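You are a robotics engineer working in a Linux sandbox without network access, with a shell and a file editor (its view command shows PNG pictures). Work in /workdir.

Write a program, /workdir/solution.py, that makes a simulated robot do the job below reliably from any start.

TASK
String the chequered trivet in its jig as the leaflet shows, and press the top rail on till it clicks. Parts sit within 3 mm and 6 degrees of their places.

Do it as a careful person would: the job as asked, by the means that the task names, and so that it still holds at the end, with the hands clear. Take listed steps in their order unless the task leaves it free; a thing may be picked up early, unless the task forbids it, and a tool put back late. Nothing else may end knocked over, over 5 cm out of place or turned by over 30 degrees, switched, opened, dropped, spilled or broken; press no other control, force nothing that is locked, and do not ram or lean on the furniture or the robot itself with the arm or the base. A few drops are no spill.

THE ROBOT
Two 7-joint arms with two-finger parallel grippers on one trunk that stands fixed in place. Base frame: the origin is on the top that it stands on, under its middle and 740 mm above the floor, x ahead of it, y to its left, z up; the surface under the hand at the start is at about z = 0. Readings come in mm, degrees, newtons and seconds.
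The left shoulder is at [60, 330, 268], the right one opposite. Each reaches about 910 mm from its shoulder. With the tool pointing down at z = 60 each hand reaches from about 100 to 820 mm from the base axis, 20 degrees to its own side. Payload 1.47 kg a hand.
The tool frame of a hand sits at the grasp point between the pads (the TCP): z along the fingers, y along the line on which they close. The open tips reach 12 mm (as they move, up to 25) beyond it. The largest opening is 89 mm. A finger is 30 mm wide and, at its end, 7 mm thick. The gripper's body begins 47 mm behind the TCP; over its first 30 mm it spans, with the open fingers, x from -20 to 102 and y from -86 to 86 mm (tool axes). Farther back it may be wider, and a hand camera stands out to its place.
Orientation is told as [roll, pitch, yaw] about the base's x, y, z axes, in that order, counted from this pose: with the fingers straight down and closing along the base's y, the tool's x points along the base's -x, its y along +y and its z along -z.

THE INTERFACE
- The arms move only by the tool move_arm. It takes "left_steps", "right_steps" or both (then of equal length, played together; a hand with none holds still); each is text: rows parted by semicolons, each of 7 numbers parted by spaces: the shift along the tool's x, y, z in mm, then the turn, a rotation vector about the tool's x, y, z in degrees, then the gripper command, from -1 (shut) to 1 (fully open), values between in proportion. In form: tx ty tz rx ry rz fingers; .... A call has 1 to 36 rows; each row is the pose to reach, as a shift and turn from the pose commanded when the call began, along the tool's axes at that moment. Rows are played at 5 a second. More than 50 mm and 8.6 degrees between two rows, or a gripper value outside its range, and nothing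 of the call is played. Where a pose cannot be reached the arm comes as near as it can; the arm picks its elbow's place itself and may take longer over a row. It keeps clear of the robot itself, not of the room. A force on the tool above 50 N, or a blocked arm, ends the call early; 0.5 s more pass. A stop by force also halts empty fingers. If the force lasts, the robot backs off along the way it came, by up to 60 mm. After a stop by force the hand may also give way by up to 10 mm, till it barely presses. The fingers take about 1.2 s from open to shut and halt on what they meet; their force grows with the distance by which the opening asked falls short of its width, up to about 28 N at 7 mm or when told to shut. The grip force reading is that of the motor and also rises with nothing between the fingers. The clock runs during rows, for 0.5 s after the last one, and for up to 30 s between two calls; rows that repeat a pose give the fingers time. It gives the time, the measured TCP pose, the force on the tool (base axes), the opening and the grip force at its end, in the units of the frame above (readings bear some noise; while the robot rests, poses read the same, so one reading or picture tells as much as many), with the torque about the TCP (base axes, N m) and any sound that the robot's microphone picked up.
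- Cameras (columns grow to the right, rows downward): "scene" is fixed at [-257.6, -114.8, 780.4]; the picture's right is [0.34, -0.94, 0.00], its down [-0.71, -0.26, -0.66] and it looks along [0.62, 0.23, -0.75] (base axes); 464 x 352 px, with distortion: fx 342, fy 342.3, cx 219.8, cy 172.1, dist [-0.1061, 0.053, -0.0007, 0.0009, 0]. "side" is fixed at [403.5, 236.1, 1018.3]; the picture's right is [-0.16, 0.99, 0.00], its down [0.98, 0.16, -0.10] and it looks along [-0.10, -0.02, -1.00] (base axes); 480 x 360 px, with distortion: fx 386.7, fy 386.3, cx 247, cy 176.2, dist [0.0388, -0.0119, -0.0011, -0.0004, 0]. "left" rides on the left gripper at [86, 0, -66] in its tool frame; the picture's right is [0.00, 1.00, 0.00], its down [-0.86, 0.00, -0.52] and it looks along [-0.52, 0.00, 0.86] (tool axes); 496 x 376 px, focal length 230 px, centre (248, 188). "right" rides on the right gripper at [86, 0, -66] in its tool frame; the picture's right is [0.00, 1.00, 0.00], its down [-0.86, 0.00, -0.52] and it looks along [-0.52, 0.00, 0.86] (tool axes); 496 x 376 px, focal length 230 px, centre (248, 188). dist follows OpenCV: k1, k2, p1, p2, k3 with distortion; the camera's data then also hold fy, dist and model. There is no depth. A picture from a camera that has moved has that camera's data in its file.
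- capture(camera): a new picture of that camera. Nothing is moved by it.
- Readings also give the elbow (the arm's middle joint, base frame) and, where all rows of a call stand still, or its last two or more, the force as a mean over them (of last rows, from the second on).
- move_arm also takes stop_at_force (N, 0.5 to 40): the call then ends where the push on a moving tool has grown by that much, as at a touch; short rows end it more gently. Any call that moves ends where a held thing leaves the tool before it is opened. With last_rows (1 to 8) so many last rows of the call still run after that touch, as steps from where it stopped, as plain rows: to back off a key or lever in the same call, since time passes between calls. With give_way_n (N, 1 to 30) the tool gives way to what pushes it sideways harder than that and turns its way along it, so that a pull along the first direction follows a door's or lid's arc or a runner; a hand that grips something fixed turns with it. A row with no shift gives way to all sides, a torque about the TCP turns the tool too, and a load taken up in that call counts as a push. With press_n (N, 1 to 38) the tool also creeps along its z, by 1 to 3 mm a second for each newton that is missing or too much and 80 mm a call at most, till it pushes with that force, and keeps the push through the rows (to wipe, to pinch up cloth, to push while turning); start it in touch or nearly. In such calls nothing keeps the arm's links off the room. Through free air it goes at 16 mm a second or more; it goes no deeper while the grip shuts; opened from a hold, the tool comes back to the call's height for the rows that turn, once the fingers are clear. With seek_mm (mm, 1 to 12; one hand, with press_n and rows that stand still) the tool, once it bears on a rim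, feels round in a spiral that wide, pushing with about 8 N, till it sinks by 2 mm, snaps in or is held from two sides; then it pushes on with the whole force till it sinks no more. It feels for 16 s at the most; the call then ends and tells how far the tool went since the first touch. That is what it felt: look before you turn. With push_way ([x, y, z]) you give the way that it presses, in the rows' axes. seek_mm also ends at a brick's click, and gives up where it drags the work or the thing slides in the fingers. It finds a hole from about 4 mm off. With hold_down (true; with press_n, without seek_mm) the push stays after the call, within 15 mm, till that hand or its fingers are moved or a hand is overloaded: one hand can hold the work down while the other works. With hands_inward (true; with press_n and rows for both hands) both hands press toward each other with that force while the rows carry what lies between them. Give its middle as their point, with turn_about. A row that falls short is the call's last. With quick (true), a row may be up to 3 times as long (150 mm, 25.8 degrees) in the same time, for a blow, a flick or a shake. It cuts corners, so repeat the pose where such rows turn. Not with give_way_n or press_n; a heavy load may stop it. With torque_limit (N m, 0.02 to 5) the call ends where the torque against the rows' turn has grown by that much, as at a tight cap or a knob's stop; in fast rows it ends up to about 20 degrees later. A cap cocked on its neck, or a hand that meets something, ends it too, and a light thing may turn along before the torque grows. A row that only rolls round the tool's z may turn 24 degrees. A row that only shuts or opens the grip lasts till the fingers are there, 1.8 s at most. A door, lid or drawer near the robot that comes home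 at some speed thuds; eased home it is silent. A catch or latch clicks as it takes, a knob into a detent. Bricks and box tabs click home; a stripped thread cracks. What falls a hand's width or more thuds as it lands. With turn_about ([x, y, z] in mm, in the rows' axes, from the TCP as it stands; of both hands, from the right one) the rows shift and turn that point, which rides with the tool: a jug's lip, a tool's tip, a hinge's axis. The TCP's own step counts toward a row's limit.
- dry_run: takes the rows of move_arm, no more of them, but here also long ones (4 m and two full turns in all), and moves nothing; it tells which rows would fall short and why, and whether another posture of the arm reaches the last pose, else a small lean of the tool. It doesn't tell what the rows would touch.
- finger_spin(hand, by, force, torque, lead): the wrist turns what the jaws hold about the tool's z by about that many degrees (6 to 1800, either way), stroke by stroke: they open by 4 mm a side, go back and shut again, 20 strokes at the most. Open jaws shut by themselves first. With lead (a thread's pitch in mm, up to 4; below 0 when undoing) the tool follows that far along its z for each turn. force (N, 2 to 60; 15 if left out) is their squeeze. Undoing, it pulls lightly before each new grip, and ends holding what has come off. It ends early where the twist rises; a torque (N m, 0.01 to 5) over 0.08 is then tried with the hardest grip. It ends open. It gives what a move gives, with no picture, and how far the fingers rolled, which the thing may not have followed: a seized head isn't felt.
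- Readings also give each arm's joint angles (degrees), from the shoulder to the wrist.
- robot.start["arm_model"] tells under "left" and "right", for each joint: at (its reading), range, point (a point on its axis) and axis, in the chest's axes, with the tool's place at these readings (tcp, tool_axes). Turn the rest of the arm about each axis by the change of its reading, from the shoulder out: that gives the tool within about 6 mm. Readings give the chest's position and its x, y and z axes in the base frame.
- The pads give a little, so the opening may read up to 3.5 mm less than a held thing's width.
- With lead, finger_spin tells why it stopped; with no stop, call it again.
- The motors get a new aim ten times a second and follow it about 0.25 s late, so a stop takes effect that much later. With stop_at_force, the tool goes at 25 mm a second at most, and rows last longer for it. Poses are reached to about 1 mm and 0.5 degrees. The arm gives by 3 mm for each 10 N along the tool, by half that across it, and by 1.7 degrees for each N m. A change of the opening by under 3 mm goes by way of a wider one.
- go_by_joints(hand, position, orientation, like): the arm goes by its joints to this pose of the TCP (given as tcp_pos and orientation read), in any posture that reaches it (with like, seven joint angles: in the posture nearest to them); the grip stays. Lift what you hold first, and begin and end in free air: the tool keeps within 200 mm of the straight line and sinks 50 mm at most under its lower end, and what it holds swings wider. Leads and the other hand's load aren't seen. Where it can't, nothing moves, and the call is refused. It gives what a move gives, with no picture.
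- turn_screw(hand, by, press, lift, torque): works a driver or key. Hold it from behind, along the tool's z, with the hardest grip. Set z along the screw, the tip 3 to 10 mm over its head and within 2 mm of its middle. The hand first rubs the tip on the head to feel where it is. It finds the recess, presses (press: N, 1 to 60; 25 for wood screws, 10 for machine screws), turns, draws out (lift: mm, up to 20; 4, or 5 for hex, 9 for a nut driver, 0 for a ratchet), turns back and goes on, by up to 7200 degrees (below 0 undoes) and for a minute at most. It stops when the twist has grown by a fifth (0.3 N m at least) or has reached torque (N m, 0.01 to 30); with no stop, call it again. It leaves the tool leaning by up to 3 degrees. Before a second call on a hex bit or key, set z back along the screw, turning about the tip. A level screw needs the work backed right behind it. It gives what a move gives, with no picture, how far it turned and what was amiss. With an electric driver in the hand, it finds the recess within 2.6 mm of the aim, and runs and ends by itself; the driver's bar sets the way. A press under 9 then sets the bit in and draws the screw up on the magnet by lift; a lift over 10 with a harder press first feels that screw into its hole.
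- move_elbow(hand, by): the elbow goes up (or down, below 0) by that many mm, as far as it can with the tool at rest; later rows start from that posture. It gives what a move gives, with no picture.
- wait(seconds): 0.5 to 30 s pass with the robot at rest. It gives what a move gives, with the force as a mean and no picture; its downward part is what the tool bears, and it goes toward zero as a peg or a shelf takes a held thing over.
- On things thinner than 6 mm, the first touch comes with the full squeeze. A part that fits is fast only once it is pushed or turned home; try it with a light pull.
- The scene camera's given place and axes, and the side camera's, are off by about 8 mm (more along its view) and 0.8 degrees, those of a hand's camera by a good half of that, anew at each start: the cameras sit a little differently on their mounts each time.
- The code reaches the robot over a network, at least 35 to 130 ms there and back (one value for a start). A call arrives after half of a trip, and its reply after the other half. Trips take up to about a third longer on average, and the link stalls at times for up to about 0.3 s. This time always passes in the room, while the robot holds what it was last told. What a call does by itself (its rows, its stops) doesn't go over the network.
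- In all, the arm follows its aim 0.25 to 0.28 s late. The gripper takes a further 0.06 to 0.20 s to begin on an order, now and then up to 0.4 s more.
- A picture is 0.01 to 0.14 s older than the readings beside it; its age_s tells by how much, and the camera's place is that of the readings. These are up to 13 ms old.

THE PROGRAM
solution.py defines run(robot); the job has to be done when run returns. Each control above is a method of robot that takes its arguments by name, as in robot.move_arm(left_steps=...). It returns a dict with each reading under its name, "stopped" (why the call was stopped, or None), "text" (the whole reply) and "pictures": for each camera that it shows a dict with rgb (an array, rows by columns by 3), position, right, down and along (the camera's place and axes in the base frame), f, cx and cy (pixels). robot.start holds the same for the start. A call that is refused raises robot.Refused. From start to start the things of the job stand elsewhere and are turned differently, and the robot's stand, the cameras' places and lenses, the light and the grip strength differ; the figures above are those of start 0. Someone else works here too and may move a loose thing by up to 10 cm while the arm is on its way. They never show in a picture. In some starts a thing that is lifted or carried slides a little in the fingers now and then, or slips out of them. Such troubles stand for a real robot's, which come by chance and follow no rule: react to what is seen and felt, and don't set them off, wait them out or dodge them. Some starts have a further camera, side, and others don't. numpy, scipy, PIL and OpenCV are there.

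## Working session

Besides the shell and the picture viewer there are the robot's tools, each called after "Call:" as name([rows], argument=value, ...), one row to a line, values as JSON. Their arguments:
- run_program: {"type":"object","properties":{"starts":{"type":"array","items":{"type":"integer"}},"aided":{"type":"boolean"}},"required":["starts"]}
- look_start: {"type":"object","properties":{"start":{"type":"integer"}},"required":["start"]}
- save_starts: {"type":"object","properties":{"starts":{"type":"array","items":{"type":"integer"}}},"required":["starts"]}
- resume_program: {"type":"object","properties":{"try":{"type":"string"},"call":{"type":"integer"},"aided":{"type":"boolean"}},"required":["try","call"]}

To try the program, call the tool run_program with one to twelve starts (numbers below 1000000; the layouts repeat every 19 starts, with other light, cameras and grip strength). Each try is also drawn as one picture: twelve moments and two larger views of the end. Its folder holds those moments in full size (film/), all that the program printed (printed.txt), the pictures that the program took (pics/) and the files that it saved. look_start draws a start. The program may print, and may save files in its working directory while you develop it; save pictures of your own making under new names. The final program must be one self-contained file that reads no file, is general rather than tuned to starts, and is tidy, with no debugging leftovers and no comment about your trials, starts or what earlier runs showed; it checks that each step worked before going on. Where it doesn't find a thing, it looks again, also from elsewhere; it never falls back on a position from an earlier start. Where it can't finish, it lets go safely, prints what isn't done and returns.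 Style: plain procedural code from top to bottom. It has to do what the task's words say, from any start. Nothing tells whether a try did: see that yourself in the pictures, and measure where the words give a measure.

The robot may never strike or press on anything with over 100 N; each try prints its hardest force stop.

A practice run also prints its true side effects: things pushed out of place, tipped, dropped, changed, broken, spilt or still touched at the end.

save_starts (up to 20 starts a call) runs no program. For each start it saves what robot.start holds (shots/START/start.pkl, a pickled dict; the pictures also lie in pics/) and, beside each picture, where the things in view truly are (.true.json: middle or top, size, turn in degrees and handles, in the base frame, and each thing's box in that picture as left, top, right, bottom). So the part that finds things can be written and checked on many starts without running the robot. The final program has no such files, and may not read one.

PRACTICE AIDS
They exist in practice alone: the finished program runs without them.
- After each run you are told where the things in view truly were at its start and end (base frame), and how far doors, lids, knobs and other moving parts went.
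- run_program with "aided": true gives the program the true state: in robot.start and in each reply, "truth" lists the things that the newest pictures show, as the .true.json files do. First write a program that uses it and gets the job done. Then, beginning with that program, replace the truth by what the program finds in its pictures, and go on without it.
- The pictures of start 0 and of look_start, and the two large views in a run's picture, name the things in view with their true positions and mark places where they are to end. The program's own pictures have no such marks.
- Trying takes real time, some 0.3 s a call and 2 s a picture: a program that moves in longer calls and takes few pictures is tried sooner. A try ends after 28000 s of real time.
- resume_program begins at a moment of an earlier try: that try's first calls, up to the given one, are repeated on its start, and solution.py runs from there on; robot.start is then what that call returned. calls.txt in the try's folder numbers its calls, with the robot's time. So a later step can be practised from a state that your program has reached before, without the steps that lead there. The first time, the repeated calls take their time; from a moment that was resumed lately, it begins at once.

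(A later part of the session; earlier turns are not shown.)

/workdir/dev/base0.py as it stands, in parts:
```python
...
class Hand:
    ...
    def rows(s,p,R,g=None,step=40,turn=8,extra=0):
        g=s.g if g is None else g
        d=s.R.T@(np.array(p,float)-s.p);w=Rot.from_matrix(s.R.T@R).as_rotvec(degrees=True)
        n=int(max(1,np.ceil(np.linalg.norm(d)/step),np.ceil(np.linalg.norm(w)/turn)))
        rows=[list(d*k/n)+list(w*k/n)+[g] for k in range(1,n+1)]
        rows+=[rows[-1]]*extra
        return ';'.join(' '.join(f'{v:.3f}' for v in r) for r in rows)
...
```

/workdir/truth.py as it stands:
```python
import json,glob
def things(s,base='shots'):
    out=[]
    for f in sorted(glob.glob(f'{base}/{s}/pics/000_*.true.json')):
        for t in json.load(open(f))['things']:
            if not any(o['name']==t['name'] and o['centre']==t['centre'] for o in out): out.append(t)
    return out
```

```bash
cd /workdir && grep -n -m1 -B14 -A6 '!!' runs/011_start3/out.txt | cut -c1-220; grep -c dry runs/011_start3/out.txt; grep 'fall short' runs/011_start{3,17}/out.txt | sed 's/.*dry//; s/row [0-9, ]*(/(/' | cut -c1-150 | head -30
```

```text
385-310 >> look_at [71.0 -240.6 0.0] 400
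386-310   #242 dry left hand would fall short: row 21 (row 21: the arm would meet the other arm; short by 8.0 mm and 4.0 degrees; no clear posture reaches the last pose from here)
387-310   #243 dry left hand would fall short: row 7, 8, 9 (row 7: the arm would meet the other arm; short by 13.0 mm and 1.0 degrees; no clear posture reaches the last pose from here)
388-310   #244 dry left hand would fall short: row 8, 9 (row 8: the arm would meet the other arm; short by 27.0 mm and 1.0 degrees; no clear posture reaches the last pose from here)
389-310   #245 dry left hand would fall short: row 8, 9, 10 (row 8: the arm would meet the other arm; short by 24.0 mm and 4.0 degrees; no clear posture reaches the last pose from here)
390-310   #246 dry left hand would fall short: row 11, 12, 13 (row 11: the arm would meet the other arm; short by 31.0 mm and 7.0 degrees; no clear posture reaches the last pose from here)
391-310   #247 dry left hand would fall short: row 7, 8 (row 7: the arm would meet the other arm; short by 19.0 mm and 2.0 degrees; no clear posture reaches the last pose from here)
392-310   #248 dry every row is in reach
393-314   #249 mv l 7 [156.4, -189.9, 299.2] [-0.3, -10.1, -149.1] F [0.5, 0.0, -0.1] gap 23.4 J [-39, -26, 99, 96, 36, 82, 86]   
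394-314   #250 capture {'camera': 'left'}
395-314 >> look_at [69.2 419.4 0.0] 400
396-314 >> park left
397-314   #251 dry every row is in reach
398-317   #252 mv l 13 [321.7, 249.5, 311.9] [0.1, -4.2, -99.5] F [-0.5, -0.2, -0.2] gap 23.4 J [-15, -44, 19, 138, 17, 86, 78]   
399:317 !! park Setback('a move was refused: row 6 steps farther than a row can; nothing moved')
400-317 !! look_at Setback('a move was refused: row 6 steps farther than a row can; nothing moved')
401-317 !! choose_part Setback('a move was refused: row 6 steps farther than a row can; nothing moved')
402-317 >> recover
403-318   #254 mv l 1 [321.6, 249.6, 311.7] [0.0, -4.2, -99.5] F [-0.4, 0.4, -0.3] gap 31.8 J [-15, -44, 19, 138, 17, 86, 78]   
404-319   #255 mv l 1 [321.6, 249.6, 311.7] [0.0, -4.2, -99.5] F [-0.2, 0.2, 0.3] gap 31.8 J [-15, -44, 19, 138, 17, 86, 78]   
405-319 >> look_at [300.1 90.0 0.0] 400
194
 right hand would fall short: (row 22: the arm would meet the robot's body; short by 4.0 mm and 149.0 degrees; another posture of the arm reaches the 
 right hand would fall short: (row 23: the arm would meet the robot's body; short by 6.0 mm and 116.0 degrees; another posture of the arm reaches the 
 right hand would fall short: (row 22: the arm would meet the robot's body; short by 4.0 mm and 114.0 degrees; another posture of the arm reaches the 
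 right hand would fall short: (row 24: the arm would meet the robot's body; short by 1.0 mm and 126.0 degrees; another posture of the arm reaches the 
 right hand would fall short: (row 25: the arm would meet the robot's body; short by 1.0 mm and 117.0 degrees; another posture of the arm reaches the 
 left hand would fall short: (row 23: the arm would meet the robot's body; short by 2.0 mm and 87.0 degrees; another posture of the arm reaches the la
 left hand would fall short: (row 21: the arm would meet the other arm; short by 8.0 mm and 4.0 degrees; no clear posture reaches the last pose from h
 left hand would fall short: (row 7: the arm would meet the other arm; short by 13.0 mm and 1.0 degrees; no clear posture reaches the last pose from h
 left hand would fall short: (row 8: the arm would meet the other arm; short by 27.0 mm and 1.0 degrees; no clear posture reaches the last pose from h
 left hand would fall short: (row 8: the arm would meet the other arm; short by 24.0 mm and 4.0 degrees; no clear posture reaches the last pose from h
 left hand would fall short: (row 11: the arm would meet the other arm; short by 31.0 mm and 7.0 degrees; no clear posture reaches the last pose from 
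 left hand would fall short: (row 7: the arm would meet the other arm; short by 19.0 mm and 2.0 degrees; no clear posture reaches the last pose from h
 left hand would fall short: (row 23: joint 3, 7 at its end (1 is at the shoulder); short by 7.0 mm and 156.0 degrees; another posture of the arm reac
 left hand would fall short: (row 21: the arm would meet the other arm; short by 8.0 mm and 4.0 degrees; no clear posture reaches the last pose from h
 left hand would fall short: (row 7: the arm would meet the other arm; short by 13.0 mm and 1.0 degrees; no clear posture reaches the last pose from h
 left hand would fall short: (row 8: the arm would meet the other arm; short by 27.0 mm and 1.0 degrees; no clear posture reaches the last pose from h
 left hand would fall short: (row 8: the arm would meet the other arm; short by 24.0 mm and 4.0 degrees; no clear posture reaches the last pose from h
 left hand would fall short: (row 11: the arm would meet the other arm; short by 31.0 mm and 7.0 degrees; no clear posture reaches the last pose from 
 left hand would fall short: (row 7: the arm would meet the other arm; short by 19.0 mm and 2.0 degrees; no clear posture reaches the last pose from h
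 left hand would fall short: (row 23: joint 3, 7 at its end (1 is at the shoulder); short by 7.0 mm and 156.0 degrees; another posture of the arm reac
 left hand would fall short: (row 21: the arm would meet the other arm; short by 9.0 mm and 4.0 degrees; no clear posture reaches the last pose from h
 left hand would fall short: (row 7: the arm would meet the other arm; short by 14.0 mm and 1.0 degrees; no clear posture reaches the last pose from h
 left hand would fall short: (row 8: the arm would meet the other arm; short by 27.0 mm and 1.0 degrees; no clear posture reaches the last pose from h
 left hand would fall short: (row 8: the arm would meet the other arm; short by 25.0 mm and 4.0 degrees; no clear posture reaches the last pose from h
 left hand would fall short: (row 11: the arm would meet the other arm; short by 31.0 mm and 7.0 degrees; no clear posture reaches the last pose from 
 left hand would fall short: (row 7: the arm would meet the other arm; short by 19.0 mm and 2.0 degrees; no clear posture reaches the last pose from h
 left hand would fall short: (row 23: joint 3, 7 at its end (1 is at the shoulder); short by 7.0 mm and 156.0 degrees; another posture of the arm reac
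 left hand would fall short: (row 21: the arm would meet the other arm; short by 9.0 mm and 4.0 degrees; no clear posture reaches the last pose from h
 left hand would fall short: (row 7: the arm would meet the other arm; short by 13.0 mm and 1.0 degrees; no clear posture reaches the last pose from h
 left hand would fall short: (row 8: the arm would meet the other arm; short by 26.0 mm and 1.0 degrees; no clear posture reaches the last pose from h
```

```bash
cd /workdir && grep -E '^[0-9]+ (parts|jig|<< choose|<< look_cl|>> look_at|>> park|truth)' runs/011_start3/out.txt | cut -c1-700 | head -64; ls runs/011_start3/pics | head -80 | tr '\n' ' '
```

```text
0 >> look_at [320.0 -150.0 7.0] 430 (right) 110.00
0 >> park left
8 >> look_at [320.0 100.0 7.0] 250 (right) 135.00
11 >> look_at [320.0 100.0 7.0] 250 (right) 50.00
14 >> look_at [320.0 100.0 7.0] 250 (right) -50.00
17 >> look_at [320.0 100.0 7.0] 250 (right) -135.00
21 >> look_at [320.0 350.0 7.0] 430 (left) 110.00
21 >> park right
29 >> look_at [320.0 100.0 7.0] 250 (left) 135.00
32 >> look_at [320.0 100.0 7.0] 250 (left) 50.00
36 >> look_at [320.0 100.0 7.0] 250 (left) -50.00
40 >> look_at [320.0 100.0 7.0] 250 (left) -135.00
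43 jig <jig [330.1 90.1 7.0] y90 h14 m0.00 d0 t0> 89.90309631925491 leaflet [525.1 83.7 270.2] holder <holder [400.0 357.5 9.0] y77 h18 m0.80 d0 t0>
43 parts <top rail [375.5 -251.4 9.7] y8 h19 m0.95 d740 t0> <dark [207.5 -301.7 9.7] y81 h19 m0.63 d2894 t0> <dark [197.1 -65.0 9.7] y71 h19 m0.74 d1467 t0> <dark [445.6 173.7 9.7] y67 h19 m0.87 d626 t0> <dark [466.9 72.1 9.7] y129 h19 m0.75 d993 t0> <dark [133.4 14.2 9.7] y2 h19 m0.87 d869 t0> <pale [413.9 230.1 19.5] y158 h39 m0.93 d573 t0> <pale [399.0 107.2 19.5] y59 h39 m0.90 d443 t0> <pale [423.4 18.2 19.5] y169 h39 m0.95 d456 t0> <pale [343.6 202.8 19.5] y79 h39 m0.70 d7385 t0> <pale [267.2 237.1 19.5] y-9 h39 m0.94 d501 t0> <dark [240.5 74.1 9.7] y115 h19 m0.62 d1313 t0> <pale [204.6 160.6 19.5] y162 h39 m0.89 d543 t0>
43 << choose_part rod rail = <rod rail [400.0 357.5 72.0] y77 h108 m0.00 d0 t0>
59 << look_closely . <rod rail [400.0 357.5 72.0] y77 h108 m0.00 d0 t0> = <rod rail [398.3 356.4 72.0] y77 h108 m0.00 d0 t0>
77 truth rod [330, 90, 68]y-90t0
77 truth rod [330, 90, 68]y-90t0
77 << choose_part pale = <pale [399.0 107.2 19.5] y59 h39 m0.90 d457 t0>
77 >> look_at [399.0 107.2 19.5] 250
79 << look_closely . <pale [399.0 107.2 19.5] y59 h39 m0.90 d457 t0> = <pale [398.6 107.2 19.5] y56 h39 m0.84 d457 t0>
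100 >> look_at [410.6 -89.7 0.0] 330
102 << choose_part pale = <pale [409.6 -89.3 19.5] y41 h39 m0.68 d1051 t0>
105 << look_closely . <pale [409.6 -89.3 19.5] y41 h39 m0.68 d1051 t0> = <pale [409.7 -89.3 19.5] y41 h39 m0.90 d418 t0>
128 truth rod [330, 90, 68]y-90t0 pale[330, 41, 52]y-90t0
128 truth rod [330, 90, 68]y-90t0 pale[330, 41, 52]y-90t0
128 << choose_part pale = <pale [422.3 19.4 19.5] y167 h39 m0.88 d420 t0>
131 << look_closely . <pale [422.3 19.4 19.5] y167 h39 m0.88 d420 t0> = <pale [422.5 19.6 19.5] y169 h39 m0.92 d377 t0>
152 truth rod [330, 90, 68]y-90t0 pale[330, 62, 52]y90t0 pale[330, 41, 52]y-90t0
152 truth rod [330, 90, 68]y-90t0 pale[330, 62, 52]y90t0 pale[330, 41, 52]y-90t0
152 << choose_part pale = <pale [205.5 160.5 19.5] y159 h39 m0.96 d1185 t0>
152 >> park left
161 << look_closely . <pale [205.5 160.5 19.5] y159 h39 m0.96 d1185 t0> = <pale [206.3 159.4 19.5] y163 h39 m0.84 d493 t0>
182 truth rod [330, 90, 68]y-90t0 pale[330, 140, 52]y-90t0 pale[330, 62, 52]y90t0 pale[331, 42, 52]y-90t0
182 truth rod [330, 90, 68]y-90t0 pale[330, 140, 52]y-90t0 pale[330, 62, 52]y90t0 pale[331, 42, 52]y-90t0
182 << choose_part pale = <pale [268.9 235.9 19.5] y172 h39 m0.92 d410 t0>
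185 << look_closely . <pale [268.9 235.9 19.5] y172 h39 m0.92 d410 t0> = <pale [268.8 235.2 19.5] y168 h39 m0.94 d374 t0>
205 truth rod [330, 90, 68]y-90t0 pale[330, 140, 52]y-90t0 pale[331, 120, 52]y-90t0 pale[330, 62, 52]y90t0 pale[331, 42, 52]y-89t0
205 truth rod [330, 90, 68]y-90t0 pale[330, 140, 52]y-90t0 pale[331, 120, 52]y-90t0 pale[330, 62, 52]y90t0 pale[331, 42, 52]y-89t0
205 << choose_part dark = <dark [241.8 73.6 9.7] y114 h19 m0.75 d680 t0>
205 >> park right
214 << look_closely . <dark [241.8 73.6 9.7] y114 h19 m0.75 d680 t0> = <dark [241.6 75.0 9.7] y114 h19 m0.86 d467 t0>
235 truth rod [330, 90, 68]y-90t0 pale[330, 140, 52]y-90t0 pale[331, 120, 52]y-90t0 dark[330, 90, 43]y-90t0 pale[331, 61, 52]y91t0 pale[331, 42, 52]y-89t0
235 truth rod [330, 90, 68]y-90t0 pale[330, 140, 52]y-90t0 pale[331, 120, 52]y-90t0 dark[330, 90, 43]y-90t0 pale[331, 61, 52]y91t0 pale[331, 42, 52]y-89t0
235 << choose_part dark = <dark [465.2 73.3 9.7] y129 h19 m0.81 d596 t0>
237 << look_closely . <dark [465.2 73.3 9.7] y129 h19 m0.81 d596 t0> = <dark [465.6 72.0 9.7] y129 h19 m0.87 d444 t0>
256 truth rod [330, 90, 68]y-90t0 pale[330, 139, 52]y-90t0 pale[331, 120, 52]y-90t0 dark[330, 90, 43]y-90t0 pale[331, 60, 52]y90t0 pale[331, 41, 52]y-90t0 dark[331, 90, 62]y90t0
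256 truth rod [330, 90, 68]y-90t0 pale[330, 139, 52]y-90t0 pale[331, 120, 52]y-90t0 dark[330, 90, 43]y-90t0 pale[331, 60, 52]y90t0 pale[331, 41, 52]y-90t0 dark[331, 90, 62]y90t0
256 << choose_part pale = <pale [414.1 229.5 19.5] y156 h39 m0.92 d1250 t0>
258 << look_closely . <pale [414.1 229.5 19.5] y156 h39 m0.92 d1250 t0> = <pale [413.6 229.5 19.5] y157 h39 m0.93 d383 t0>
277 truth rod [330, 90, 68]y-90t0 pale[330, 139, 52]y-90t0 pale[331, 120, 52]y-90t0 pale[330, 80, 91]y-90t0 dark[330, 90, 43]y-90t0 pale[331, 60, 52]y90t0 pale[331, 41, 52]y-90t0 dark[331, 90, 62]y90t0
277 truth rod [330, 90, 68]y-90t0 pale[330, 139, 52]y-90t0 pale[331, 120, 52]y-90t0 pale[330, 80, 91]y-90t0 dark[330, 90, 43]y-90t0 pale[331, 60, 52]y90t0 pale[331, 41, 52]y-90t0 dark[331, 90, 62]y90t0
277 << choose_part pale = <pale [341.6 201.8 19.5] y77 h39 m0.62 d27790 t0>
283 << look_closely . <pale [341.6 201.8 19.5] y77 h39 m0.62 d28623 t0> = None
283 << choose_part pale = <pale [341.6 201.8 19.5] y77 h39 m0.62 d28623 t1>
284 << look_closely . <pale [341.6 201.8 19.5] y77 h39 m0.62 d29482 t1> = None
284 << choose_part pale = <pale [341.6 201.8 19.5] y77 h39 m0.62 d29482 t2>
285 << look_closely . <pale [341.6 201.8 19.5] y77 h39 m0.62 d30367 t2> = None
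285 << choose_part pale = <pale [341.6 201.8 19.5] y77 h39 m0.62 d30367 t3>
286 << look_closely . <pale [341.6 201.8 19.5] y77 h39 m0.62 d31278 t3> = None
286 << choose_part pale = <pale [341.6 201.8 19.5] y77 h39 m0.62 d31278 t4>
287 << look_closely . <pale [341.6 201.8 19.5] y77 h39 m0.62 d32216 t4> = None
287 << choose_part pale = <pale [341.6 201.8 19.5] y77 h39 m0.62 d32216 t5>
288 << look_closely . <pale [341.6 201.8 19.5] y77 h39 m0.62 d33182 t5> = None
000_left.json 000_left.png 000_right.json 000_right.png 000_scene.json 000_scene.png 000_side.json 000_side.png 006_right.json 006_right.png 010_right.json 010_right.png 013_right.json 013_right.png 017_right.json 017_right.png 020_right.json 020_right.png 026_left.json 026_left.png 030_left.json 030_left.png 033_left.json 033_left.png 037_left.json 037_left.png 040_left.json 040_left.png 045_left.json 045_left.png 048_left.json 048_left.png 063_left.json 063_left.png 071_left.json 071_left.png 085_left.json 085_left.png 089_left.json 089_left.png 094_left.json 094_left.png 111_left.json 111_left.png 115_left.json 115_left.png 137_right.json 137_right.png 141_right.json 141_right.png 159_right.json 159_right.png 162_right.json 162_right.png 181_left.json 181_left.png 184_left.json 184_left.png 199_left.json 199_left.png 203_left.json 203_left.png 217_left.json 217_left.png 220_left.json 220_left.png 236_left.json 236_left.png 241_left.json 241_left.png 245_left.json 245_left.png 249_left.json 249_left.png 253_left.json 253_left.png 257_left.json 257_left.png 260_left.json 260_left.png 
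```

```bash
cd /workdir && cat dev/lib.py; cat dev/mont.py; python - <<'E'
import pickle
s=pickle.load(open('shots/4/start.pkl','rb'))
for k,v in s.items():
    if k not in('pictures','text','truth'): print(k,v)
E
```

```text
import sys,glob,types,pickle,numpy as np,cv2
sys.path[:0]=['/workdir','/workdir/dev']
from mont import mont
from truth import things
S=types.ModuleType('S')
exec(compile(''.join(open(f).read() for f in sorted(glob.glob('/workdir/src/*.py'))),'solution','exec'),S.__dict__)
np.set_printoptions(precision=2,suppress=True,linewidth=200)
def draw(im,view,pts,col=(0,255,0),s=1):
    h=cv2.convexHull(np.clip(S.project(view,pts),-3000,3000).astype(np.float32))
    cv2.polylines(im,[np.round(((h+.5)*s-.5)*16).astype(np.int32)],True,col,1,cv2.LINE_AA,4)
def bgr(p,s=1):
    im=p['rgb']
    if 'dist' in p:
        im=cv2.undistort(im,np.array([[p['f'],0,p['cx']],[0,p['fy'],p['cy']],[0,0,1]]),np.array(p['dist']))
    return cv2.resize(im[...,::-1],None,fx=s,fy=s,interpolation=cv2.INTER_CUBIC)
SHOTS=sorted(int(d.split('/')[-1]) for d in glob.glob('/workdir/shots/*'))
import sys,cv2,numpy as np,os
def mont(files,out,scale=1.5,cols=2,rot=False,gamma=1.0,crop=None):
    ims=[]
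    for f in files:
        im=cv2.imread(f) if isinstance(f,str) else f
        if crop: im=im[crop[1]:crop[3],crop[0]:crop[2]]
        if rot: im=im[::-1,::-1]
        im=cv2.resize(im,None,fx=scale,fy=scale,interpolation=cv2.INTER_CUBIC)
        if gamma!=1: im=(255*(im/255.)**gamma).astype(np.uint8)
        im=im.copy()
        if isinstance(f,str): cv2.putText(im,os.path.basename(f),(4,14),0,.45,(0,255,255),1)
        ims.append(im)
    h=max(i.shape[0] for i in ims);w=max(i.shape[1] for i in ims)
    ims=[cv2.copyMakeBorder(i,0,h-i.shape[0],0,w-i.shape[1],0) for i in ims]
    while len(ims)%cols: ims.append(np.zeros_like(ims[0]))
    cv2.imwrite(out,np.vstack([np.hstack(ims[i:i+cols]) for i in range(0,len(ims),cols)]))
if __name__=='__main__':
    import argparse
    a=argparse.ArgumentParser();a.add_argument('files',nargs='+');a.add_argument('-o',default='/workdir/v/m.png');a.add_argument('-s',type=float,default=1.5);a.add_argument('-c',type=int,default=2);a.add_argument('-r',action='store_true');a.add_argument('-g',type=float,default=1);a.add_argument('--crop',type=int,nargs=4)
    x=a.parse_args();mont(x.files,x.o,x.s,x.c,x.r,x.g,x.crop)
stopped None
time_s 0.0
left_tcp_pos [385.8, 67.9, 348.2]
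left_orientation [0.0, 0.0, 0.0]
left_wrist_force [0.5, 0.5, -0.3]
left_wrist_torque [0.01, 0.02, -0.05]
left_finger_gap 88.9
left_finger_force 0.0
left_joint angles [40.0, -11.7, -1.0, 109.6, -0.2, 82.0, -141.0]
left_elbow [55.0, 332.9, 564.6]
right_tcp_pos [510.2, -343.3, 247.7]
right_orientation [0.0, 0.0, 0.0]
right_wrist_force [0.4, -1.0, -0.8]
right_wrist_torque [0.0, -0.03, -0.02]
right_finger_gap 88.8
right_finger_force 0.1
right_joint angles [85.6, -27.6, -76.0, 117.1, -28.2, 72.3, -159.4]
right_elbow [101.7, -458.6, 535.7]
chest position [0.1, 0.0, 268.0]
chest axes [[1.0, 0.0004, 0.0], [-0.0004, 1.0, 0.0], [0.0, 0.0, 1.0]]
arm_model {'left': {'at': [39.97, -11.65, -1.0, 109.61, -0.2, 82.04, -140.95], 'range': [[-175.0, 175.0], [-116.0, 118.0], [-175.0, 175.0], [-3.0, 181.0], [-175.0, 175.0], [-95.0, 178.0], [-175.0, 175.0]], 'point': [[60.0, 330.0, 0.0], [60.0, 330.0, 0.0], [14.6, 368.0, 287.0], [54.6, 335.7, 297.6], [326.7, 115.6, 326.9], [326.7, 115.6, 326.9], [385.7, 67.7, 229.9]], 'axis': [[0.0, 0.0, -1.0], [0.6424, 0.7663, 0.0], [0.1548, -0.1298, -0.9794], [0.6293, 0.7772, -0.0035], [-0.7694, 0.6236, 0.1384], [0.6297, 0.7769, 0.0], [0.0, 0.0, 1.0]], 'slides': [False, False, False, False, False, False, False], 'tcp': [385.7, 67.7, 80.1], 'tool_axes': [[-1.0, -0.0003, 0.0], [-0.0003, 1.0, 0.0], [0.0, 0.0, -1.0]]}, 'right': {'at': [85.58, -27.6, -75.95, 117.13, -28.16, 72.32, -159.43], 'range': [[-175.0, 175.0], [-116.0, 118.0], [-175.0, 175.0], [-3.0, 181.0], [-175.0, 175.0], [-95.0, 178.0], [-175.0, 175.0]], 'point': [[60.0, -330.0, 0.0], [60.0, -330.0, 0.0], [49.5, -465.3, 259.7], [101.2, -458.0, 265.6], [438.9, -370.2, 226.6], [438.9, -370.2, 226.6], [510.1, -343.5, 129.6]], 'axis': [[0.0, 0.0, 1.0], [-0.997, 0.0771, 0.0], [-0.0357, -0.4619, 0.8862], [-0.1757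, 0.8759, 0.4494], [0.8919, 0.3349, -0.304], [-0.3516, 0.9361, -0.0002], [-0.0002, -0.0003, -1.0]], 'slides': [False, False, False, False, False, False, False], 'tcp': [510.0, -343.6, -20.2], 'tool_axes': [[-1.0, -0.0003, 0.0002], [-0.0003, 1.0, -0.0003], [-0.0002, -0.0003, -1.0]]}}
```

```bash
cd /workdir && python dev/mont.py runs/011_start3/pics/{236,217,199,037}_left.png -s 1.4 -o v/m.png
```

```text
(no output)
```

View /workdir/v/m.png

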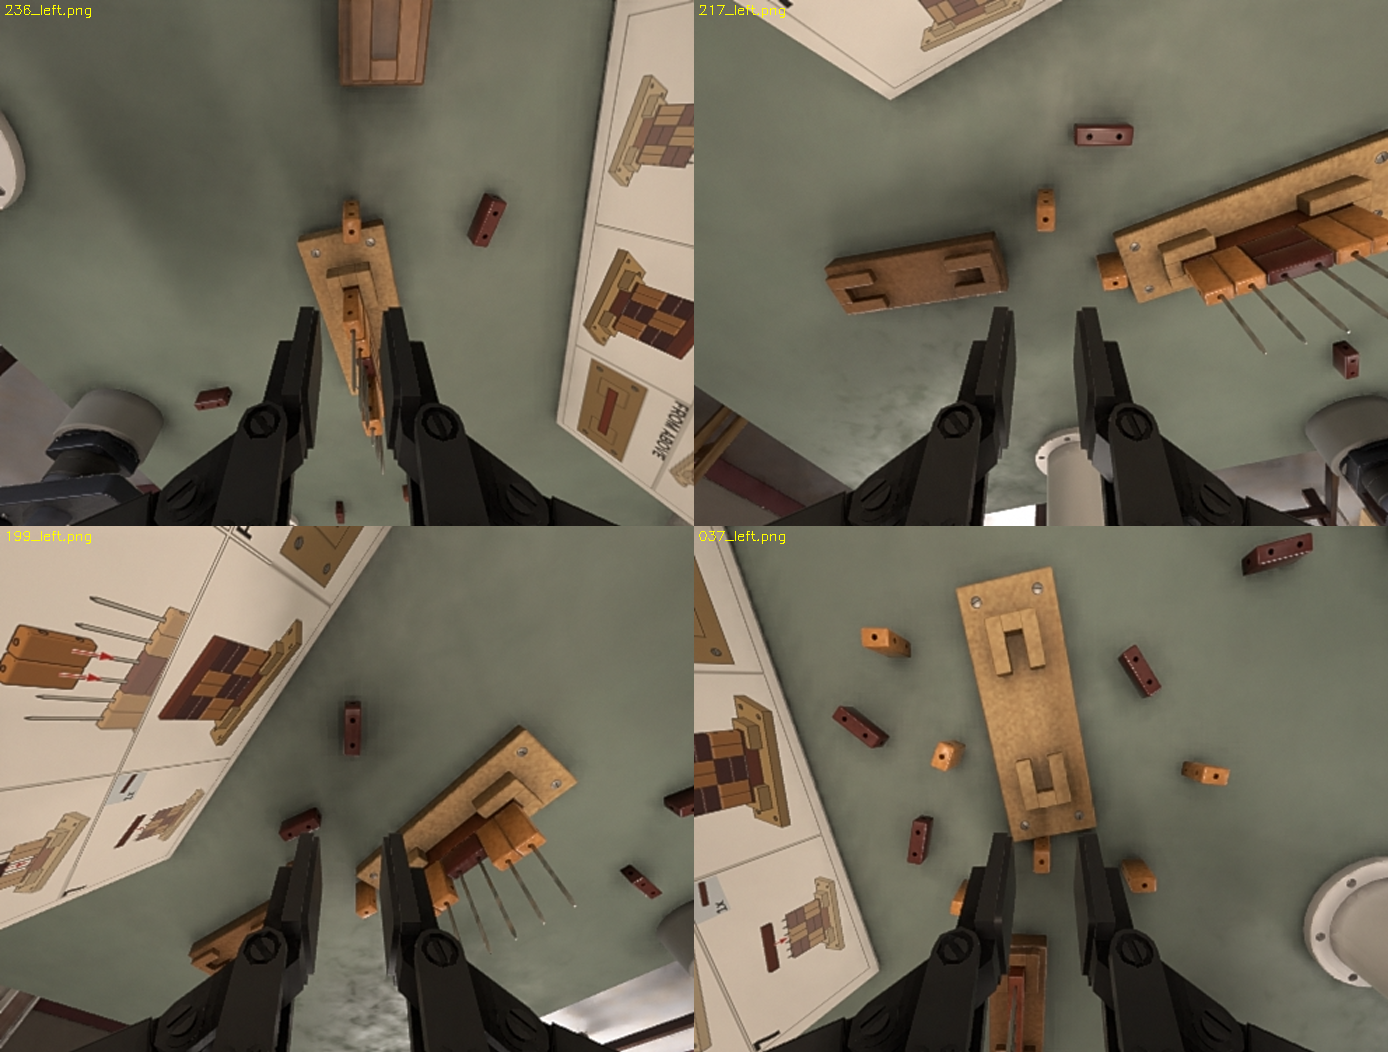

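```bash
cd /workdir && grep -n -A12 '>> fit_rod_rail' runs/011_start17/out.txt | cut -c1-180; grep -n -A10 '>> fit_rod_rail' runs/011_start3/out.txt | cut -c1-180; sed -n 40,66p runs/011_start17/calls.txt | cut -c1-100; grep -E '^[0-9]+ jig' runs/011_start17/out.txt
```

```text
78:77 >> fit_rod_rail left <rod rail 0.0 14.0>
79-77   #53 mv l 1 [329.9, -10.9, 109.5] [0.0, 0.1, -90.3] F [0.3, -0.1, -0.7] gap 2.9 J [19, 4, 33, 134, -4, 42, 144]   
80-79   #54 mv l 4 [330.2, -10.9, 91.0] [0.0, -0.1, -90.3] F [0.0, -0.4, -1.1] gap 2.9 J [19, 7, 32, 135, -6, 39, 146] 10  
81-79 << enter left <rod rail 0.0 14.0> 30.00 6 10 = (0,0)
82-80   #55 mv l 3 [330.3, -10.8, 81.4] [0.0, 0.1, -90.2] F [0.1, 0.7, 0.7] gap 2.9 J [20, 8, 32, 135, -7, 38, 147] 12 STOP stopped in row 3 (left hand): the force on the tool chan
83-80 >> release left
84-81   #56 mv l 1 [330.3, -10.8, 81.3] [0.0, 0.1, -90.2] F [0.2, -0.3, 0.7] gap 23.9 J [20, 8, 32, 135, -7, 38, 147]   
85-83   #57 mv l 4 [330.2, -10.1, 175.5] [0.1, 0.1, -90.2] F [0.5, -0.1, -0.3] gap 23.9 J [19, -4, 33, 129, 2, 54, 140]   
86-83 << do_step <rod rail 0.0 14.0> = None
87-83 truth rod [330, -10, 68]y-90t0
88-83 truth rod [330, -10, 68]y-90t0
89-83 >> do_step <pale -48.75 33.4>
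90-83 << choose_part pale = <pale [416.6 -30.5 19.5] y149 h39 m0.97 d370 t0>
70:70 >> fit_rod_rail left <rod rail 0.0 14.0>
71-72   #46 mv l 1 [331.1, 89.7, 111.8] [0.2, 0.0, 89.7] F [0.0, 0.7, -0.3] gap 2.7 J [47, -10, -6, 148, -1, 41, -48]   
72-73   #47 mv l 4 [330.0, 91.5, 94.9] [0.0, 0.1, 89.7] F [-3.2, 3.9, 6.2] gap 2.7 J [47, -8, -6, 150, -1, 38, -48] 10  
73-73 << enter left <rod rail 0.0 14.0> 30.00 6 10 = (0,0)
74-75   #48 mv l 3 [329.8, 90.5, 82.7] [0.0, 0.0, 89.8] F [-0.3, 1.3, 1.0] gap 2.7 J [47, -6, -5, 150, -1, 35, -48] 12 STOP stopped in row 3 (left hand): the force on the tool chan
75-75 >> release left
76-76   #49 mv l 1 [329.7, 90.5, 82.6] [0.0, 0.0, 89.8] F [0.3, 0.2, -0.6] gap 24.0 J [47, -6, -5, 150, -1, 35, -48]   
77-77   #50 mv l 4 [330.0, 91.0, 173.4] [0.0, 0.0, 89.8] F [-0.4, 0.1, -0.3] gap 24.0 J [46, -17, -4, 144, -2, 53, -47]   
78-77 << do_step <rod rail 0.0 14.0> = None
79-77 truth rod [330, 90, 68]y-90t0
80-77 truth rod [330, 90, 68]y-90t0
40 61.6 s dry_run
41 61.7 s dry_run
42 61.7 s dry_run
43 61.8 s dry_run
44 65.1 s move_arm
45 65.1 s capture
46 67.5 s move_arm
47 68.3 s move_arm
48 68.3 s capture
49 72.3 s move_arm
50 73.7 s move_arm
51 75.0 s move_arm
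52 76.6 s move_arm
53 77.3 s move_arm
54 78.7 s move_arm
55 80.0 s move_arm
56 81.2 s move_arm
57 82.6 s move_arm
58 82.7 s dry_run
59 82.7 s dry_run
60 86.7 s move_arm
61 86.7 s capture
62 88.5 s move_arm
63 89.9 s move_arm
64 90.7 s move_arm
65 90.7 s capture
66 92.7 s move_arm
47 jig <jig [330.1 -9.5 7.0] y90 h14 m0.00 d0 t0> 89.57599179550567 leaflet [527.7 64.0 267.1] holder <holder [413.0 184.1 9.0] y91 h18 m0.88 d0 t0>
```

```bash
cd /workdir && cat > solution.py <<'E'
import numpy as np
def run(robot):
    def mv(rows,**k):
        r=robot.move_arm(left_steps=';'.join(' '.join(map(str,x))+' -1' for x in rows),**k)
        print(rows[-1][:3],r['left_tcp_pos'],r['left_orientation'],r['left_wrist_force'],r['left_wrist_torque'],bool(r['stopped']),[(t['centre'],t['yaw'],t['tilt']) for t in r.get('truth',[]) if t['name']=='rod rail'])
        return r
    mv([[0,0,-4,0,0,0]])
    for ax,d in ((0,1),(0,-1),(1,1),(1,-1)):
        n=0
        for i in range(8):
            v=[0]*6;v[ax]=d*0.6
            r=mv([v,v,v]);n+=1
            if np.linalg.norm(r['left_wrist_force'][:2])>3: break
        v=[0]*6;v[ax]=-d*0.6*n
        mv([v]);print()
    robot.capture(camera='left')
    mv([[0,0,-25,0,0,0]]);robot.capture(camera='left')
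    mv([[0,0,-25,0,0,0]]);robot.capture(camera='left')
E
```

```text
(no output)
```

Call:
resume_program(try="runs/011_start17", call=55, aided=true)

```text
start 17: the program ran to its end; ended at 101 s after 23 calls; force stops 0; side effects: tv comb is still touched; picture: runs/012_start17/film.png
truly, at the start (base frame, mm): rod rail middle [410.0, 182.0, 72.0], turned -88.0 degrees; large pale block middle [394.0, 321.0, 19.0], turned -70.0 degrees; large dark block middle [299.0, 126.0, 10.0], turned -163.0 degrees; large pale block middle [416.0, -32.0, 19.0], turned 150.0 degrees; large dark block middle [195.0, -191.0, 10.0], turned -69.0 degrees; large pale block middle [248.0, 121.0, 19.0], turned -114.0 degrees; large dark block middle [226.0, -67.0, 10.0], turned -118.0 degrees; large pale block middle [238.0, 200.0, 19.0], turned 136.0 degrees; large dark block middle [428.0, 54.0, 10.0], turned 77.0 degrees; large pale block middle [465.0, 112.0, 19.0], turned 174.0 degrees; large dark block middle [497.0, -278.0, 10.0], turned 148.0 degrees; large pale block middle [347.0, 173.0, 19.0], turned -31.0 degrees; large dark block middle [321.0, -284.0, 10.0], turned 138.0 degrees; top rail middle [414.0, -218.0, 10.0], turned 96.0 degrees; rail holder middle [410.0, 182.0, 13.0], turned -88.0 degrees; trivet leaflet middle [620.0, 61.0, 133.0], turned -91.0 degrees
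truly, at the end (base frame, mm): rod rail middle [331.0, -9.0, 121.0], turned -90.0 degrees; large pale block middle [394.0, 321.0, 19.0], turned -70.0 degrees; large dark block middle [299.0, 126.0, 10.0], turned -163.0 degrees; large pale block middle [416.0, -32.0, 19.0], turned 150.0 degrees; large dark block middle [195.0, -191.0, 10.0], turned -69.0 degrees; large pale block middle [248.0, 121.0, 19.0], turned -114.0 degrees; large dark block middle [226.0, -67.0, 10.0], turned -118.0 degrees; large pale block middle [238.0, 200.0, 19.0], turned 136.0 degrees; large dark block middle [428.0, 54.0, 10.0], turned 77.0 degrees; large pale block middle [465.0, 112.0, 19.0], turned 174.0 degrees; large dark block middle [497.0, -278.0, 10.0], turned 148.0 degrees; large pale block middle [347.0, 173.0, 19.0], turned -31.0 degrees; large dark block middle [321.0, -284.0, 10.0], turned 138.0 degrees; top rail middle [414.0, -218.0, 10.0], turned 96.0 degrees; rail holder middle [410.0, 182.0, 13.0], turned -88.0 degrees; trivet leaflet middle [620.0, 61.0, 133.0], turned -91.0 degrees
0, 72.0], -90.0, 0)]
[0.6, 0, 0] [330.5, -10.6, 85.3] [-0.1, 0.0, -90.2] [-1.4, -1.8, 0.6] [-0.06, 0.08, 0.1] False [([331.0, -9.0, 72.0], -90.0, 0)]
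[0.6, 0, 0] [330.5, -10.4, 85.5] [-0.1, -0.3, -90.2] [-0.9, -3.5, 0.3] [-0.16, 0.07, 0.08] False [([331.0, -9.0, 72.0], -90.0, 0)]
[-1.2, 0, 0] [330.8, -10.6, 85.6] [-0.2, -0.1, -90.2] [-2.3, -2.9, 0.1] [-0.07, 0.14, 0.05] False [([331.0, -9.0, 72.0], -90.0, 1)]

[-0.6, 0, 0] [330.6, -10.8, 85.4] [-0.1, 0.0, -90.2] [-0.8, -1.7, 0.0] [-0.05, 0.03, 0.05] False [([330.0, -9.0, 72.0], -90.0, 0)]
[-0.6, 0, 0] [330.4, -11.5, 85.4] [0.0, 0.3, -90.2] [-1.2, 1.6, -1.6] [0.13, 0.03, 0.01] False [([330.0, -10.0, 72.0], -90.0, 0)]
[-0.6, 0, 0] [330.3, -11.6, 85.5] [0.0, 0.4, -90.2] [-0.1, 1.6, -1.1] [0.12, 0.02, 0.07] False [([330.0, -10.0, 72.0], -90.0, 0)]
[-0.6, 0, 0] [330.3, -11.7, 85.5] [0.0, 0.4, -90.2] [-0.2, 2.8, -0.2] [0.21, 0.0, 0.07] False [([330.0, -10.0, 72.0], -90.0, 0)]
[-0.6, 0, 0] [330.5, -11.8, 85.4] [-0.1, 0.6, -90.2] [-0.6, 5.8, 0.6] [0.25, 0.03, 0.01] False [([330.0, -11.0, 72.0], -90.0, 1)]
[3.0, 0, 0] [330.6, -11.4, 85.3] [-0.1, 0.2, -90.2] [-1.7, 1.4, -0.4] [0.06, 0.13, 0.11] False [([331.0, -10.0, 72.0], -90.0, 0)]

[0, 0.6, 0] [330.7, -11.3, 85.3] [-0.2, 0.1, -90.2] [-3.5, -0.6, 0.0] [0.02, 0.14, 0.07] False [([331.0, -10.0, 72.0], -90.0, 1)]
[0, -0.6, 0] [330.2, -10.6, 85.2] [0.0, 0.0, -90.2] [-0.2, -0.6, -0.8] [-0.01, 0.03, 0.05] False [([330.0, -10.0, 72.0], -90.0, 0)]

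[0, -0.6, 0] [329.9, -10.6, 85.1] [0.0, 0.0, -90.3] [-0.4, -0.8, -0.7] [-0.03, 0.02, 0.02] False [([330.0, -10.0, 72.0], -90.0, 0)]
[0, -0.6, 0] [329.5, -11.1, 85.1] [0.2, 0.1, -90.2] [1.3, 0.6, -1.1] [0.01, -0.06, 0.05] False [([330.0, -10.0, 72.0], -90.0, 0)]
[0, -0.6, 0] [329.3, -10.6, 85.1] [0.2, 0.0, -90.2] [1.5, -0.8, -0.6] [-0.07, -0.13, 0.07] False [([329.0, -9.0, 72.0], -90.0, 0)]
[0, -0.6, 0] [329.1, -10.6, 85.2] [0.4, -0.1, -90.2] [2.6, -0.5, -1.0] [-0.08, -0.15, 0.1] False [([329.0, -9.0, 72.0], -90.0, 1)]
[0, -0.6, 0] [329.1, -10.6, 85.2] [0.4, -0.1, -90.2] [3.3, -1.2, -0.7] [-0.05, -0.18, 0.08] False [([329.0, -9.0, 72.0], -90.0, 1)]
[0, 3.0, 0] [330.1, -10.9, 83.8] [0.0, 0.1, -90.3] [-0.5, -0.1, -1.3] [0.0, 0.01, 0.04] False [([330.0, -10.0, 70.0], -90.0, 0)]

[0, 0, -25] [329.6, -10.4, 108.7] [0.0, 0.1, -90.3] [0.1, -0.5, -0.6] [0.0, 0.01, 0.0] False [([330.0, -9.0, 96.0], -90.0, 0)]
[0, 0, -25] [330.9, -9.9, 133.6] [0.0, 0.1, -90.3] [-0.4, 0.8, -0.9] [-0.03, 0.02, 0.0] False [([331.0, -9.0, 120.0], -90.0, 0)]
```

```bash
cd /workdir && cat > solution.py <<'E'
import numpy as np
def run(robot):
    out=open('o.txt','w')
    def show(r,x): print(x,r['right_tcp_pos'],r['right_orientation'],r['right_wrist_force'],r['right_wrist_torque'],bool(r['stopped']),[(t['centre'],t['yaw'],t['tilt']) for t in r.get('truth',[]) if t['name']=='rod rail'],file=out,flush=True)
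    def mv(rows,**k):
        r=robot.move_arm(right_steps=';'.join(' '.join(map(str,x))+' -1' for x in rows),**k)
        show(r,rows[-1][:3])
        return r
    show(robot.start,'start')
    robot.capture(camera='right')
    mv([[0,0,10,0,0,0]])
    for i in range(14): mv([[0,0,1.5,0,0,0]]*3)
    robot.capture(camera='right')
E
```

```text
(no output)
```

Call:
resume_program(try="runs/011_start4", call=69, aided=true)

```text
start 4: the program ran to its end; ended at 99 s after 17 calls; force stops 0; side effects: tv comb is still touched; picture: runs/013_start4/film.png
truly, at the start (base frame, mm): rod rail middle [329.0, 171.0, 72.0], turned -112.0 degrees; large pale block middle [119.0, -76.0, 19.0], turned -114.0 degrees; large dark block middle [379.0, -259.0, 10.0], turned -65.0 degrees; large pale block middle [394.0, -74.0, 19.0], turned -38.0 degrees; large dark block middle [215.0, -97.0, 10.0], turned -153.0 degrees; large pale block middle [215.0, 75.0, 19.0], turned -162.0 degrees; large dark block middle [318.0, -244.0, 10.0], turned -175.0 degrees; large pale block middle [242.0, 150.0, 19.0], turned -103.0 degrees; large dark block middle [486.0, -323.0, 10.0], turned -42.0 degrees; large pale block middle [355.0, -71.0, 19.0], turned -164.0 degrees; large dark block middle [362.0, -342.0, 10.0], turned -84.0 degrees; large pale block middle [276.0, 313.0, 19.0], turned 67.0 degrees; large dark block middle [405.0, 9.0, 10.0], turned -17.0 degrees; top rail middle [328.0, -443.0, 10.0], turned -79.0 degrees; trivet leaflet middle [572.0, -22.0, 133.0], turned -91.0 degrees; rail holder middle [329.0, 171.0, 13.0], turned -112.0 degrees
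truly, at the end (base frame, mm): rod rail middle [280.0, -60.0, 68.0], turned -90.0 degrees; large pale block middle [119.0, -76.0, 19.0], turned -114.0 degrees; large dark block middle [379.0, -259.0, 10.0], turned -65.0 degrees; large pale block middle [394.0, -74.0, 19.0], turned -38.0 degrees; large dark block middle [215.0, -97.0, 10.0], turned -153.0 degrees; large pale block middle [215.0, 75.0, 19.0], turned -162.0 degrees; large dark block middle [318.0, -244.0, 10.0], turned -175.0 degrees; large pale block middle [242.0, 150.0, 19.0], turned -103.0 degrees; large dark block middle [486.0, -323.0, 10.0], turned -42.0 degrees; large pale block middle [355.0, -71.0, 19.0], turned -164.0 degrees; large dark block middle [362.0, -342.0, 10.0], turned -84.0 degrees; large pale block middle [276.0, 313.0, 19.0], turned 67.0 degrees; large dark block middle [405.0, 9.0, 10.0], turned -17.0 degrees; top rail middle [328.0, -443.0, 10.0], turned -79.0 degrees; rail holder middle [329.0, 171.0, 13.0], turned -112.0 degrees; trivet leaflet middle [572.0, -22.0, 133.0], turned -91.0 degrees
```

```bash
cd /workdir && cat runs/013_start4/o.txt; ls runs/013_start4/pics | tail -5
```

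```text
start [279.8, -61.7, 109.8] [0.1, 0.1, -90.2] [0.6, -0.1, -0.4] [-0.02, 0.0, 0.02] False [([280.0, -60.0, 96.0], -90.0, 0)]
[0, 0, 10] [280.1, -61.0, 99.9] [0.1, 0.1, -90.2] [0.4, 0.1, -1.0] [-0.03, 0.06, 0.01] False [([280.0, -60.0, 86.0], -90.0, 0)]
[0, 0, 1.5] [279.8, -61.1, 98.6] [0.1, 0.1, -90.2] [-0.4, 0.9, -1.0] [-0.02, 0.02, 0.03] False [([280.0, -60.0, 84.0], -90.0, 0)]
[0, 0, 1.5] [279.9, -60.9, 97.3] [0.1, 0.1, -90.2] [0.8, 0.9, -1.1] [-0.03, -0.03, 0.0] False [([280.0, -60.0, 83.0], -90.0, 0)]
[0, 0, 1.5] [279.8, -61.0, 96.2] [0.1, 0.1, -90.2] [0.7, -0.6, -1.4] [-0.01, -0.02, 0.02] False [([280.0, -60.0, 82.0], -90.0, 0)]
[0, 0, 1.5] [280.3, -61.1, 95.6] [0.1, 0.3, -90.1] [-1.0, -1.7, 2.5] [0.1, 0.01, 0.03] False [([280.0, -60.0, 82.0], -90.0, 0)]
[0, 0, 1.5] [280.2, -61.5, 94.9] [0.1, 0.4, -90.2] [-0.4, -2.6, 5.7] [0.2, 0.05, 0.02] False [([280.0, -60.0, 81.0], -90.0, 1)]
[0, 0, 1.5] [279.7, -62.5, 93.8] [0.1, 0.2, -90.3] [-0.5, -6.4, 8.2] [0.09, 0.03, -0.01] False [([280.0, -61.0, 80.0], -90.0, 2)]
[0, 0, 1.5] [279.4, -63.0, 89.2] [0.2, -0.4, -90.1] [1.2, -3.3, 0.0] [-0.14, -0.1, 0.02] False [([279.0, -62.0, 76.0], -90.0, 3)]
[0, 0, 1.5] [279.7, -62.7, 87.6] [0.1, -0.5, -90.0] [0.8, -4.7, 0.8] [-0.2, -0.05, -0.02] False [([280.0, -62.0, 74.0], -90.0, 3)]
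[0, 0, 1.5] [279.3, -62.9, 86.3] [0.2, -0.5, -90.0] [1.9, -4.7, 1.7] [-0.23, -0.11, -0.04] False [([279.0, -62.0, 73.0], -90.0, 3)]
[0, 0, 1.5] [279.5, -62.6, 84.4] [0.0, -0.5, -90.1] [0.8, -3.7, -0.2] [-0.25, -0.07, 0.03] False [([280.0, -62.0, 71.0], -90.0, 3)]
[0, 0, 1.5] [279.4, -62.6, 84.3] [0.1, -0.6, -90.1] [1.7, -4.5, 2.5] [-0.3, -0.07, 0.01] False [([279.0, -62.0, 71.0], -90.0, 3)]
[0, 0, 1.5] [279.6, -62.0, 83.1] [0.1, -0.5, -90.1] [0.7, -2.1, 3.7] [-0.29, -0.03, 0.01] False [([280.0, -61.0, 70.0], -90.0, 2)]
[0, 0, 1.5] [279.5, -61.2, 82.0] [0.1, -0.4, -90.0] [0.8, -1.6, 3.5] [-0.28, 0.01, 0.0] False [([280.0, -60.0, 69.0], -90.0, 1)]
[0, 0, 1.5] [280.0, -60.8, 81.3] [0.1, -0.3, -90.0] [-0.8, -2.5, 7.9] [-0.23, 0.08, -0.01] False [([280.0, -60.0, 68.0], -90.0, 0)]
082_right.json
082_right.png
101_right.json
101_right.png
```

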